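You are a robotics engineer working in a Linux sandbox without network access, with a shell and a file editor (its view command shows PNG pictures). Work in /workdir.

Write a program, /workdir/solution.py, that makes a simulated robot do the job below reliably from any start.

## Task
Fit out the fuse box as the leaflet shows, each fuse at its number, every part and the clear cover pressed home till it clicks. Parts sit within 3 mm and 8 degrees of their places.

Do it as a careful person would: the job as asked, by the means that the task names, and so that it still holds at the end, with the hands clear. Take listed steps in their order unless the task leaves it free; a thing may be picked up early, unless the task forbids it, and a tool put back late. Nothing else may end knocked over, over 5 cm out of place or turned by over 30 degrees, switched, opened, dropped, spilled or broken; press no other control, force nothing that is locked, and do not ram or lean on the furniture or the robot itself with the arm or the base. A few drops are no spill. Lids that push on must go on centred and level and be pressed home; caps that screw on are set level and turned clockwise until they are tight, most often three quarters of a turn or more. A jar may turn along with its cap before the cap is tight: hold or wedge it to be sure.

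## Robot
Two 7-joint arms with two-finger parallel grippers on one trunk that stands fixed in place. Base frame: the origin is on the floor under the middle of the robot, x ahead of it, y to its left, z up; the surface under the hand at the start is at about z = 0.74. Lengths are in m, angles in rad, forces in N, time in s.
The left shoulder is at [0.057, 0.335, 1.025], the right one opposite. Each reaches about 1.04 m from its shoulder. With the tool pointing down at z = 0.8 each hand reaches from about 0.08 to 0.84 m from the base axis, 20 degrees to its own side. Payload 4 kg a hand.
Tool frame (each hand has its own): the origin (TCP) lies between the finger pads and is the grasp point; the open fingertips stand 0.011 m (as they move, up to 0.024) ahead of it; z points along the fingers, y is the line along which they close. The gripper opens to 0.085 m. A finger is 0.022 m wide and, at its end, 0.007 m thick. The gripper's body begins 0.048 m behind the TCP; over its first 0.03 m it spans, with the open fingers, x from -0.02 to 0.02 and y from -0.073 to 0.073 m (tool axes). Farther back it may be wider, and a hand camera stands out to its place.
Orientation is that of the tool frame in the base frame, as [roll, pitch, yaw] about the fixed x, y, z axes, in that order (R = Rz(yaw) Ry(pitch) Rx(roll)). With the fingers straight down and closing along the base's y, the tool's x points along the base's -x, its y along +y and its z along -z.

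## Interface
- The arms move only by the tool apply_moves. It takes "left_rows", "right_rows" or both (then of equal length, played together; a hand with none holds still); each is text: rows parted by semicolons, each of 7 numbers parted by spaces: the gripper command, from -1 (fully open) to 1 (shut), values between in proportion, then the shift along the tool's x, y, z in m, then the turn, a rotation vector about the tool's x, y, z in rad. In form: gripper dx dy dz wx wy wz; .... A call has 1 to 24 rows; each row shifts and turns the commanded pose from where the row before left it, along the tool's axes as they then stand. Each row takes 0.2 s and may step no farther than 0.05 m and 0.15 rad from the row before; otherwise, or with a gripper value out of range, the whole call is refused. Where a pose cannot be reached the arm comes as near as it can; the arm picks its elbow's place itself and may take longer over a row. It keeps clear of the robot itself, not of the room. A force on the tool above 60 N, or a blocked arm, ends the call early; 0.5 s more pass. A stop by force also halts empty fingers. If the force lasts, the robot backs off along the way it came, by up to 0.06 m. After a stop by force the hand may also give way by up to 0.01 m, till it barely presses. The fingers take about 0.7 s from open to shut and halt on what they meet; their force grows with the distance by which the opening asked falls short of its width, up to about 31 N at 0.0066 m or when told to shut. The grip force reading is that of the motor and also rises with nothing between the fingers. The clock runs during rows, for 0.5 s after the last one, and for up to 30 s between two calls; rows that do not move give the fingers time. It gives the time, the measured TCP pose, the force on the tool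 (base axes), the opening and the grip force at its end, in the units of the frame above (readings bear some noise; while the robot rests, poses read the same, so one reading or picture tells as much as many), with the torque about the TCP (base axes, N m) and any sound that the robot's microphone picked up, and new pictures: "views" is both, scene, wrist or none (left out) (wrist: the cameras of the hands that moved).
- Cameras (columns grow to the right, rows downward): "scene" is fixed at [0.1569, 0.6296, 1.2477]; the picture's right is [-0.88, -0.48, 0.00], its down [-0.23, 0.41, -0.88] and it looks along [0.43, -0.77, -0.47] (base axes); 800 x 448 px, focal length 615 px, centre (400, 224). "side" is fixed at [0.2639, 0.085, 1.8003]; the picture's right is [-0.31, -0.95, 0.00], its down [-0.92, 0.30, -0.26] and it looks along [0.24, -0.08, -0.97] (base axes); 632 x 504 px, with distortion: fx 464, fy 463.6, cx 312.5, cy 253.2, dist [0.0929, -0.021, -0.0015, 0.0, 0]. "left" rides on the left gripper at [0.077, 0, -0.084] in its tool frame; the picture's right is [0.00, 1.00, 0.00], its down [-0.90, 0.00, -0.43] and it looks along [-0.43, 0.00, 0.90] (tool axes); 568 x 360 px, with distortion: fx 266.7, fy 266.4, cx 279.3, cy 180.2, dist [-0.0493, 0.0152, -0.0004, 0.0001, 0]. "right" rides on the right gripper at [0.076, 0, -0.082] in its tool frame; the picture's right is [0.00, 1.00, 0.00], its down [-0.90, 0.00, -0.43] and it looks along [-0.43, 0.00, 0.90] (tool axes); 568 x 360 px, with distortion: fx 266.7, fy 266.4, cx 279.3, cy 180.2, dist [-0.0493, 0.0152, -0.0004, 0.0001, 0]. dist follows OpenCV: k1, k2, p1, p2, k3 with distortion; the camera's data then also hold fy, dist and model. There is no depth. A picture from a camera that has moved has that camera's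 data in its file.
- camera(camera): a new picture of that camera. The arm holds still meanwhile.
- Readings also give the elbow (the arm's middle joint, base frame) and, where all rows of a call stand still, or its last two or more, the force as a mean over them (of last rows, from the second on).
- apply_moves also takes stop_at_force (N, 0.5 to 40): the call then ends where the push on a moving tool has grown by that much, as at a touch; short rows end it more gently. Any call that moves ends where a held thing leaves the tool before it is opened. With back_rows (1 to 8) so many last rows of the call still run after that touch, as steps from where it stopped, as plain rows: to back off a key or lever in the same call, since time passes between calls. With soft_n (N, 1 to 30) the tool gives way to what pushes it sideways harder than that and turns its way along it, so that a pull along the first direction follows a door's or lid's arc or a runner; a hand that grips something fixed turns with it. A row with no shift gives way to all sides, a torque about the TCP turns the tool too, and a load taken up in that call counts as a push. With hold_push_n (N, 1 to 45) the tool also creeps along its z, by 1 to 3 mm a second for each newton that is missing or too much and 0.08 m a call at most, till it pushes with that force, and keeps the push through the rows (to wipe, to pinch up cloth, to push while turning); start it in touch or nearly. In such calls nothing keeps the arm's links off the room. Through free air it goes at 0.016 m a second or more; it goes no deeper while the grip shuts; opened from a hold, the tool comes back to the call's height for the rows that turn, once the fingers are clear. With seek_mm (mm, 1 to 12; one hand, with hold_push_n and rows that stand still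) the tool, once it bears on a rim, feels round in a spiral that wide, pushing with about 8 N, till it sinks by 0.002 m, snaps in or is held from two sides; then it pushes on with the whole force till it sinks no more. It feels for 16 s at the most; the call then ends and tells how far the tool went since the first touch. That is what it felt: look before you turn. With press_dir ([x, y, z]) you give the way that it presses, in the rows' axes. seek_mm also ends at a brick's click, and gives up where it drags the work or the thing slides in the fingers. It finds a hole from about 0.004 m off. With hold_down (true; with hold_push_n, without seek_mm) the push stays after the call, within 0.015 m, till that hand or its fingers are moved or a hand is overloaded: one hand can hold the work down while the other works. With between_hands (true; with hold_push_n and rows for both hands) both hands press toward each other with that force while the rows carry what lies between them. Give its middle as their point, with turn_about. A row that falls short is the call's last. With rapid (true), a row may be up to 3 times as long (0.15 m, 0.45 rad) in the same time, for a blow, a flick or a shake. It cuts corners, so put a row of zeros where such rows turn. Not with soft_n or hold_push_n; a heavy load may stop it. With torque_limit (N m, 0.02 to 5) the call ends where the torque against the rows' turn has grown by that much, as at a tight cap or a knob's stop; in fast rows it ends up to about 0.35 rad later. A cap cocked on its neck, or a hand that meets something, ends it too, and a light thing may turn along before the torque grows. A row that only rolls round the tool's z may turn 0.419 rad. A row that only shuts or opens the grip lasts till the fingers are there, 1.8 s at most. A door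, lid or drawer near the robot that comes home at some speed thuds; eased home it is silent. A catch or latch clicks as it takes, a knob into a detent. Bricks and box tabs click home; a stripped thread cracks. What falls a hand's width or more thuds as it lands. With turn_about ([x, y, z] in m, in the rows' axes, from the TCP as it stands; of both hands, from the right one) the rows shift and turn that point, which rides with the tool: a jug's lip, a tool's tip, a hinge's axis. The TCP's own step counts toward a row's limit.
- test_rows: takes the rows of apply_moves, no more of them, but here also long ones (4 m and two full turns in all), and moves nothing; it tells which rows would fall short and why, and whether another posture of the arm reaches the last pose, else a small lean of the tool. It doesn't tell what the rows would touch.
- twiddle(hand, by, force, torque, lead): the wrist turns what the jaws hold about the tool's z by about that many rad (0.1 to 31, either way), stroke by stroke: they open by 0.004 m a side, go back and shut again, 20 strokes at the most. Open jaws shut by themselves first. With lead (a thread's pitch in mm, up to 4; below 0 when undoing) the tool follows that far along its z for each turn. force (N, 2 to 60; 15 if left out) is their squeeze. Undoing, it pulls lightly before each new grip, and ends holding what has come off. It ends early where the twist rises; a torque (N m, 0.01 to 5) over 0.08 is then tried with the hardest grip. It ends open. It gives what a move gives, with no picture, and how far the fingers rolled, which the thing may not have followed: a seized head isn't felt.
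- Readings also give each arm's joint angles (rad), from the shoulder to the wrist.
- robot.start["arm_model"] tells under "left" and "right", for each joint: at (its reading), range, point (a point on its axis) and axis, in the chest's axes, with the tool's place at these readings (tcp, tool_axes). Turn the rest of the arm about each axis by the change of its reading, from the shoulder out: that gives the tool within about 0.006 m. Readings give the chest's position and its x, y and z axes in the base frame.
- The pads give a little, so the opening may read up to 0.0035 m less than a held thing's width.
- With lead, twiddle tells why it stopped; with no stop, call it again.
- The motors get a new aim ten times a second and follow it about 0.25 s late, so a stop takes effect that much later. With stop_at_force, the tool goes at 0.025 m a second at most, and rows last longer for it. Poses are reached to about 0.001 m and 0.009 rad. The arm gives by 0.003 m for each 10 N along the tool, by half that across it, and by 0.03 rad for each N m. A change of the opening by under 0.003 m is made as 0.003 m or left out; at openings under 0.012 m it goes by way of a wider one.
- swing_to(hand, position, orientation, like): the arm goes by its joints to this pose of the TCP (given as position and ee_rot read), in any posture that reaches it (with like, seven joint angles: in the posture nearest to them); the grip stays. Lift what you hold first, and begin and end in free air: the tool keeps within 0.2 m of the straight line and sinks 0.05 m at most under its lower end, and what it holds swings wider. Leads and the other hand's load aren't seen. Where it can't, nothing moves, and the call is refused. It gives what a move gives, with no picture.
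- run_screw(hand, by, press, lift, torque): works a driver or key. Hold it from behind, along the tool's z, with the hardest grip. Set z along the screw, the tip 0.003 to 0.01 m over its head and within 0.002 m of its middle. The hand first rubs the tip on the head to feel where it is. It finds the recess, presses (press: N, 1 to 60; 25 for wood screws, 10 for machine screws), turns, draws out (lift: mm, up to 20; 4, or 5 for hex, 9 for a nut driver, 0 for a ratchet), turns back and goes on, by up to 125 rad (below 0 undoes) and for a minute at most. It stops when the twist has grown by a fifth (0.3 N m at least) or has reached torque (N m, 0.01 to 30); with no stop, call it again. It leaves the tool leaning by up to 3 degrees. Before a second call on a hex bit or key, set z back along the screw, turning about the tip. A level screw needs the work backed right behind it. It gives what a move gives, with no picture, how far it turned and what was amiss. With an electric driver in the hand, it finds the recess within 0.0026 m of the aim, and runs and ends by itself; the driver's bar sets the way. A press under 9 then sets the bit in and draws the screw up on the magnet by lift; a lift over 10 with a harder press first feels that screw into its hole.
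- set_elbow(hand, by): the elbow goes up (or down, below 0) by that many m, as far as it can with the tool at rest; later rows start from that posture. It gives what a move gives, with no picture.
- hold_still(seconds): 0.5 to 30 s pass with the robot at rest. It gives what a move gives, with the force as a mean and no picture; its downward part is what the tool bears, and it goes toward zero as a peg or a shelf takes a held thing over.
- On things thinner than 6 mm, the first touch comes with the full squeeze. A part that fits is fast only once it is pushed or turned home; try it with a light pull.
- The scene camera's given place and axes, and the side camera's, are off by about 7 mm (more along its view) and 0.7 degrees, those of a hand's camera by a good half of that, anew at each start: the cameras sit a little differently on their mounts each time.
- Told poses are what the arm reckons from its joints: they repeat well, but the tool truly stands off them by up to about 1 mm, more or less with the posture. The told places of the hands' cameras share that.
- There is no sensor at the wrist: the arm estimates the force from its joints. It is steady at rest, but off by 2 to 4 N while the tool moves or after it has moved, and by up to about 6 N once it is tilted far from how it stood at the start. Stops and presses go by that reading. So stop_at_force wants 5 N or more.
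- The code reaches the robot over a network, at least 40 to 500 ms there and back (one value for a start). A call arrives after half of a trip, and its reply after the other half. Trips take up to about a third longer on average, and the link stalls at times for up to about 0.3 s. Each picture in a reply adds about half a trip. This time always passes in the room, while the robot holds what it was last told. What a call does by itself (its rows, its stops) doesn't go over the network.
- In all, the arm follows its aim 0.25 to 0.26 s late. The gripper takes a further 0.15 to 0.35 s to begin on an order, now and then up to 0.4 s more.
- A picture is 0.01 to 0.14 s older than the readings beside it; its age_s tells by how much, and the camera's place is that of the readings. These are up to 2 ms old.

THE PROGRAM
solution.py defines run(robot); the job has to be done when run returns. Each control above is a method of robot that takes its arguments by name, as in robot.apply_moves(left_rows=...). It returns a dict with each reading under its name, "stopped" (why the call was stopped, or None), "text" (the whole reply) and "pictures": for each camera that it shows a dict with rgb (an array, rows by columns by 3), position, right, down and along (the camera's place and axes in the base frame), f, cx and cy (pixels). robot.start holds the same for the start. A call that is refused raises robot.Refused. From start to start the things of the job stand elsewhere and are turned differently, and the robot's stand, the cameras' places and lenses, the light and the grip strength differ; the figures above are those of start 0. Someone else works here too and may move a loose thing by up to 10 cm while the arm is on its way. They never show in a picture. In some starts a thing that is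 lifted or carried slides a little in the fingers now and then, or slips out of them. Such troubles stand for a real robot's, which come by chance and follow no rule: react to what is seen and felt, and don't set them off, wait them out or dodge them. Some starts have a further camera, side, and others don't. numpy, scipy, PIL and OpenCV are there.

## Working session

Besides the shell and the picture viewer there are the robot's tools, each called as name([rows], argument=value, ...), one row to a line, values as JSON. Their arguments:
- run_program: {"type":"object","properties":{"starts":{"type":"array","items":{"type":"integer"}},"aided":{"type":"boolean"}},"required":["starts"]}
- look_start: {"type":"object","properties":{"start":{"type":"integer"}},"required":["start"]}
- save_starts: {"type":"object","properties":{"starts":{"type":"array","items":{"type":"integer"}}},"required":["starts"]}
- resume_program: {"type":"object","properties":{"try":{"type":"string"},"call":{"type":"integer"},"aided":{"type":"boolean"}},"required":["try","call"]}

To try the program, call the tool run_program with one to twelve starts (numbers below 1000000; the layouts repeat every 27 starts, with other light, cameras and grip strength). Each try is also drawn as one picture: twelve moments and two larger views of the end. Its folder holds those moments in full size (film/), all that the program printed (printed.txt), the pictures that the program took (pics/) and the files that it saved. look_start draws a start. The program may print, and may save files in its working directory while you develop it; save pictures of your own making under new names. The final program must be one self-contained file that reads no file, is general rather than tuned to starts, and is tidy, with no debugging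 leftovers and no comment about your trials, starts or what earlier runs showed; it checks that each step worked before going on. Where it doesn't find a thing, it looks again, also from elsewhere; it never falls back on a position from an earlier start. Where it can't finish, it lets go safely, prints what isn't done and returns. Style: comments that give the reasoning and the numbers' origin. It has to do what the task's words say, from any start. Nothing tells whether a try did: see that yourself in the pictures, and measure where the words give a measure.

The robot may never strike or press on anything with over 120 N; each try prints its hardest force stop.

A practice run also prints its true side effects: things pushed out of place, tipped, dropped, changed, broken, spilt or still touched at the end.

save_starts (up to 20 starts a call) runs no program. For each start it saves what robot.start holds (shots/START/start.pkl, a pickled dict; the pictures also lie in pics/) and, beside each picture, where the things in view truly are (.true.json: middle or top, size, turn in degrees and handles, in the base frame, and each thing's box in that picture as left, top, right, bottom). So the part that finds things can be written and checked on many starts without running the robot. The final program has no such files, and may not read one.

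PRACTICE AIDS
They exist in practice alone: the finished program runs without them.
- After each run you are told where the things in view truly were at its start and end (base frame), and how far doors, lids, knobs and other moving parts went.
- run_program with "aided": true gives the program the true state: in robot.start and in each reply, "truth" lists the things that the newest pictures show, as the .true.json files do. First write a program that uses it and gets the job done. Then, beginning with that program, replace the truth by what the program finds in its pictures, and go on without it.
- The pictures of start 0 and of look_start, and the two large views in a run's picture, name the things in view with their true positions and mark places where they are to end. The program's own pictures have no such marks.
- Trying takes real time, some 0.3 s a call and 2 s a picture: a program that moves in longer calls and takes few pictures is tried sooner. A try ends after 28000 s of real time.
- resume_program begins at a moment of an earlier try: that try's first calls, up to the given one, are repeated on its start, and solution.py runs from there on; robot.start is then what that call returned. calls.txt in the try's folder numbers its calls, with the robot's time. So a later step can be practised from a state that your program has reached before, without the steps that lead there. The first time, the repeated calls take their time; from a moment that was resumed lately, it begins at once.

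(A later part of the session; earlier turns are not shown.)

View /workdir/tmp/t.png

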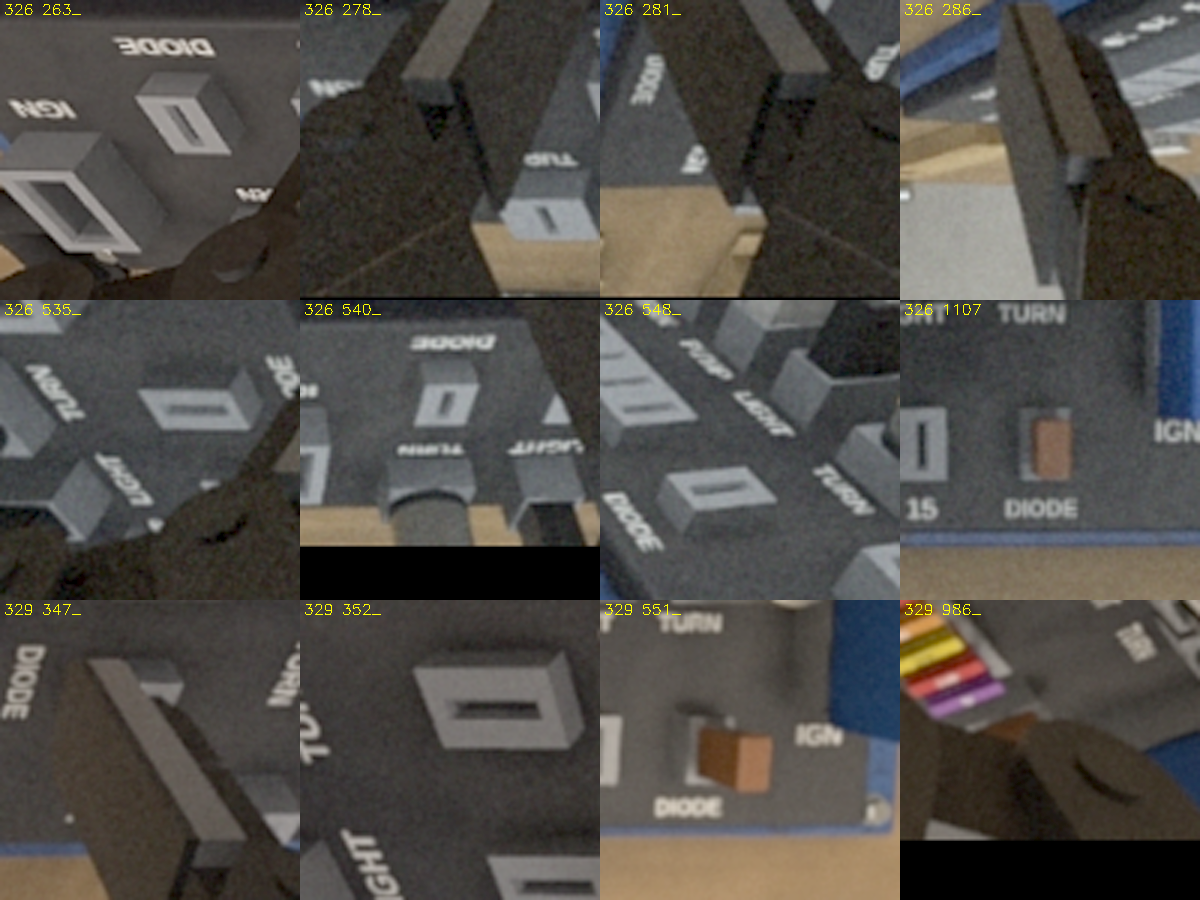

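```bash
cd /workdir; md5sum solution.py; grep -niE "\b(trial|trials|start [0-9]|debug|todo|earlier run|truth|pickle)\b|open\(|imwrite" solution.py; grep -n "print(" solution.py; for d in runs/054_start*; do echo $d $(grep -cE "slipped|left the tool" $d/printed.txt); done; cat runs/054_start*/printed.txt | sed 's/^[^:]*: //' | cut -c1-50 | sort | uniq -c
```

```text
d007faabbcdc616079d413f457681f07  solution.py
2029:            print(f"{name}: {setback}")
2056:        print(f"Not fitted: {names}." if names else "All parts are fitted and have clicked home.")
2058:        print("Nothing is fitted: the fuse box and its parts could not be made out.")
runs/054_start324 1
runs/054_start325 0
runs/054_start326 2
runs/054_start327 5
runs/054_start328 0
runs/054_start329 2
runs/054_start330 3
runs/054_start331 0
runs/054_start332 5
runs/054_start333 7
runs/054_start334 0
runs/054_start335 0
     12 All parts are fitted and have clicked home.
      4 it did not click home
      1 it does not go in
      3 it does not lie as was thought
      2 it has shifted in the fingers
     24 it slipped out of the fingers
      1 no hand can get at it
      7 the fingers did not close on it as planned
      1 the right arm stopped: stopped in row 1 (right han
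```

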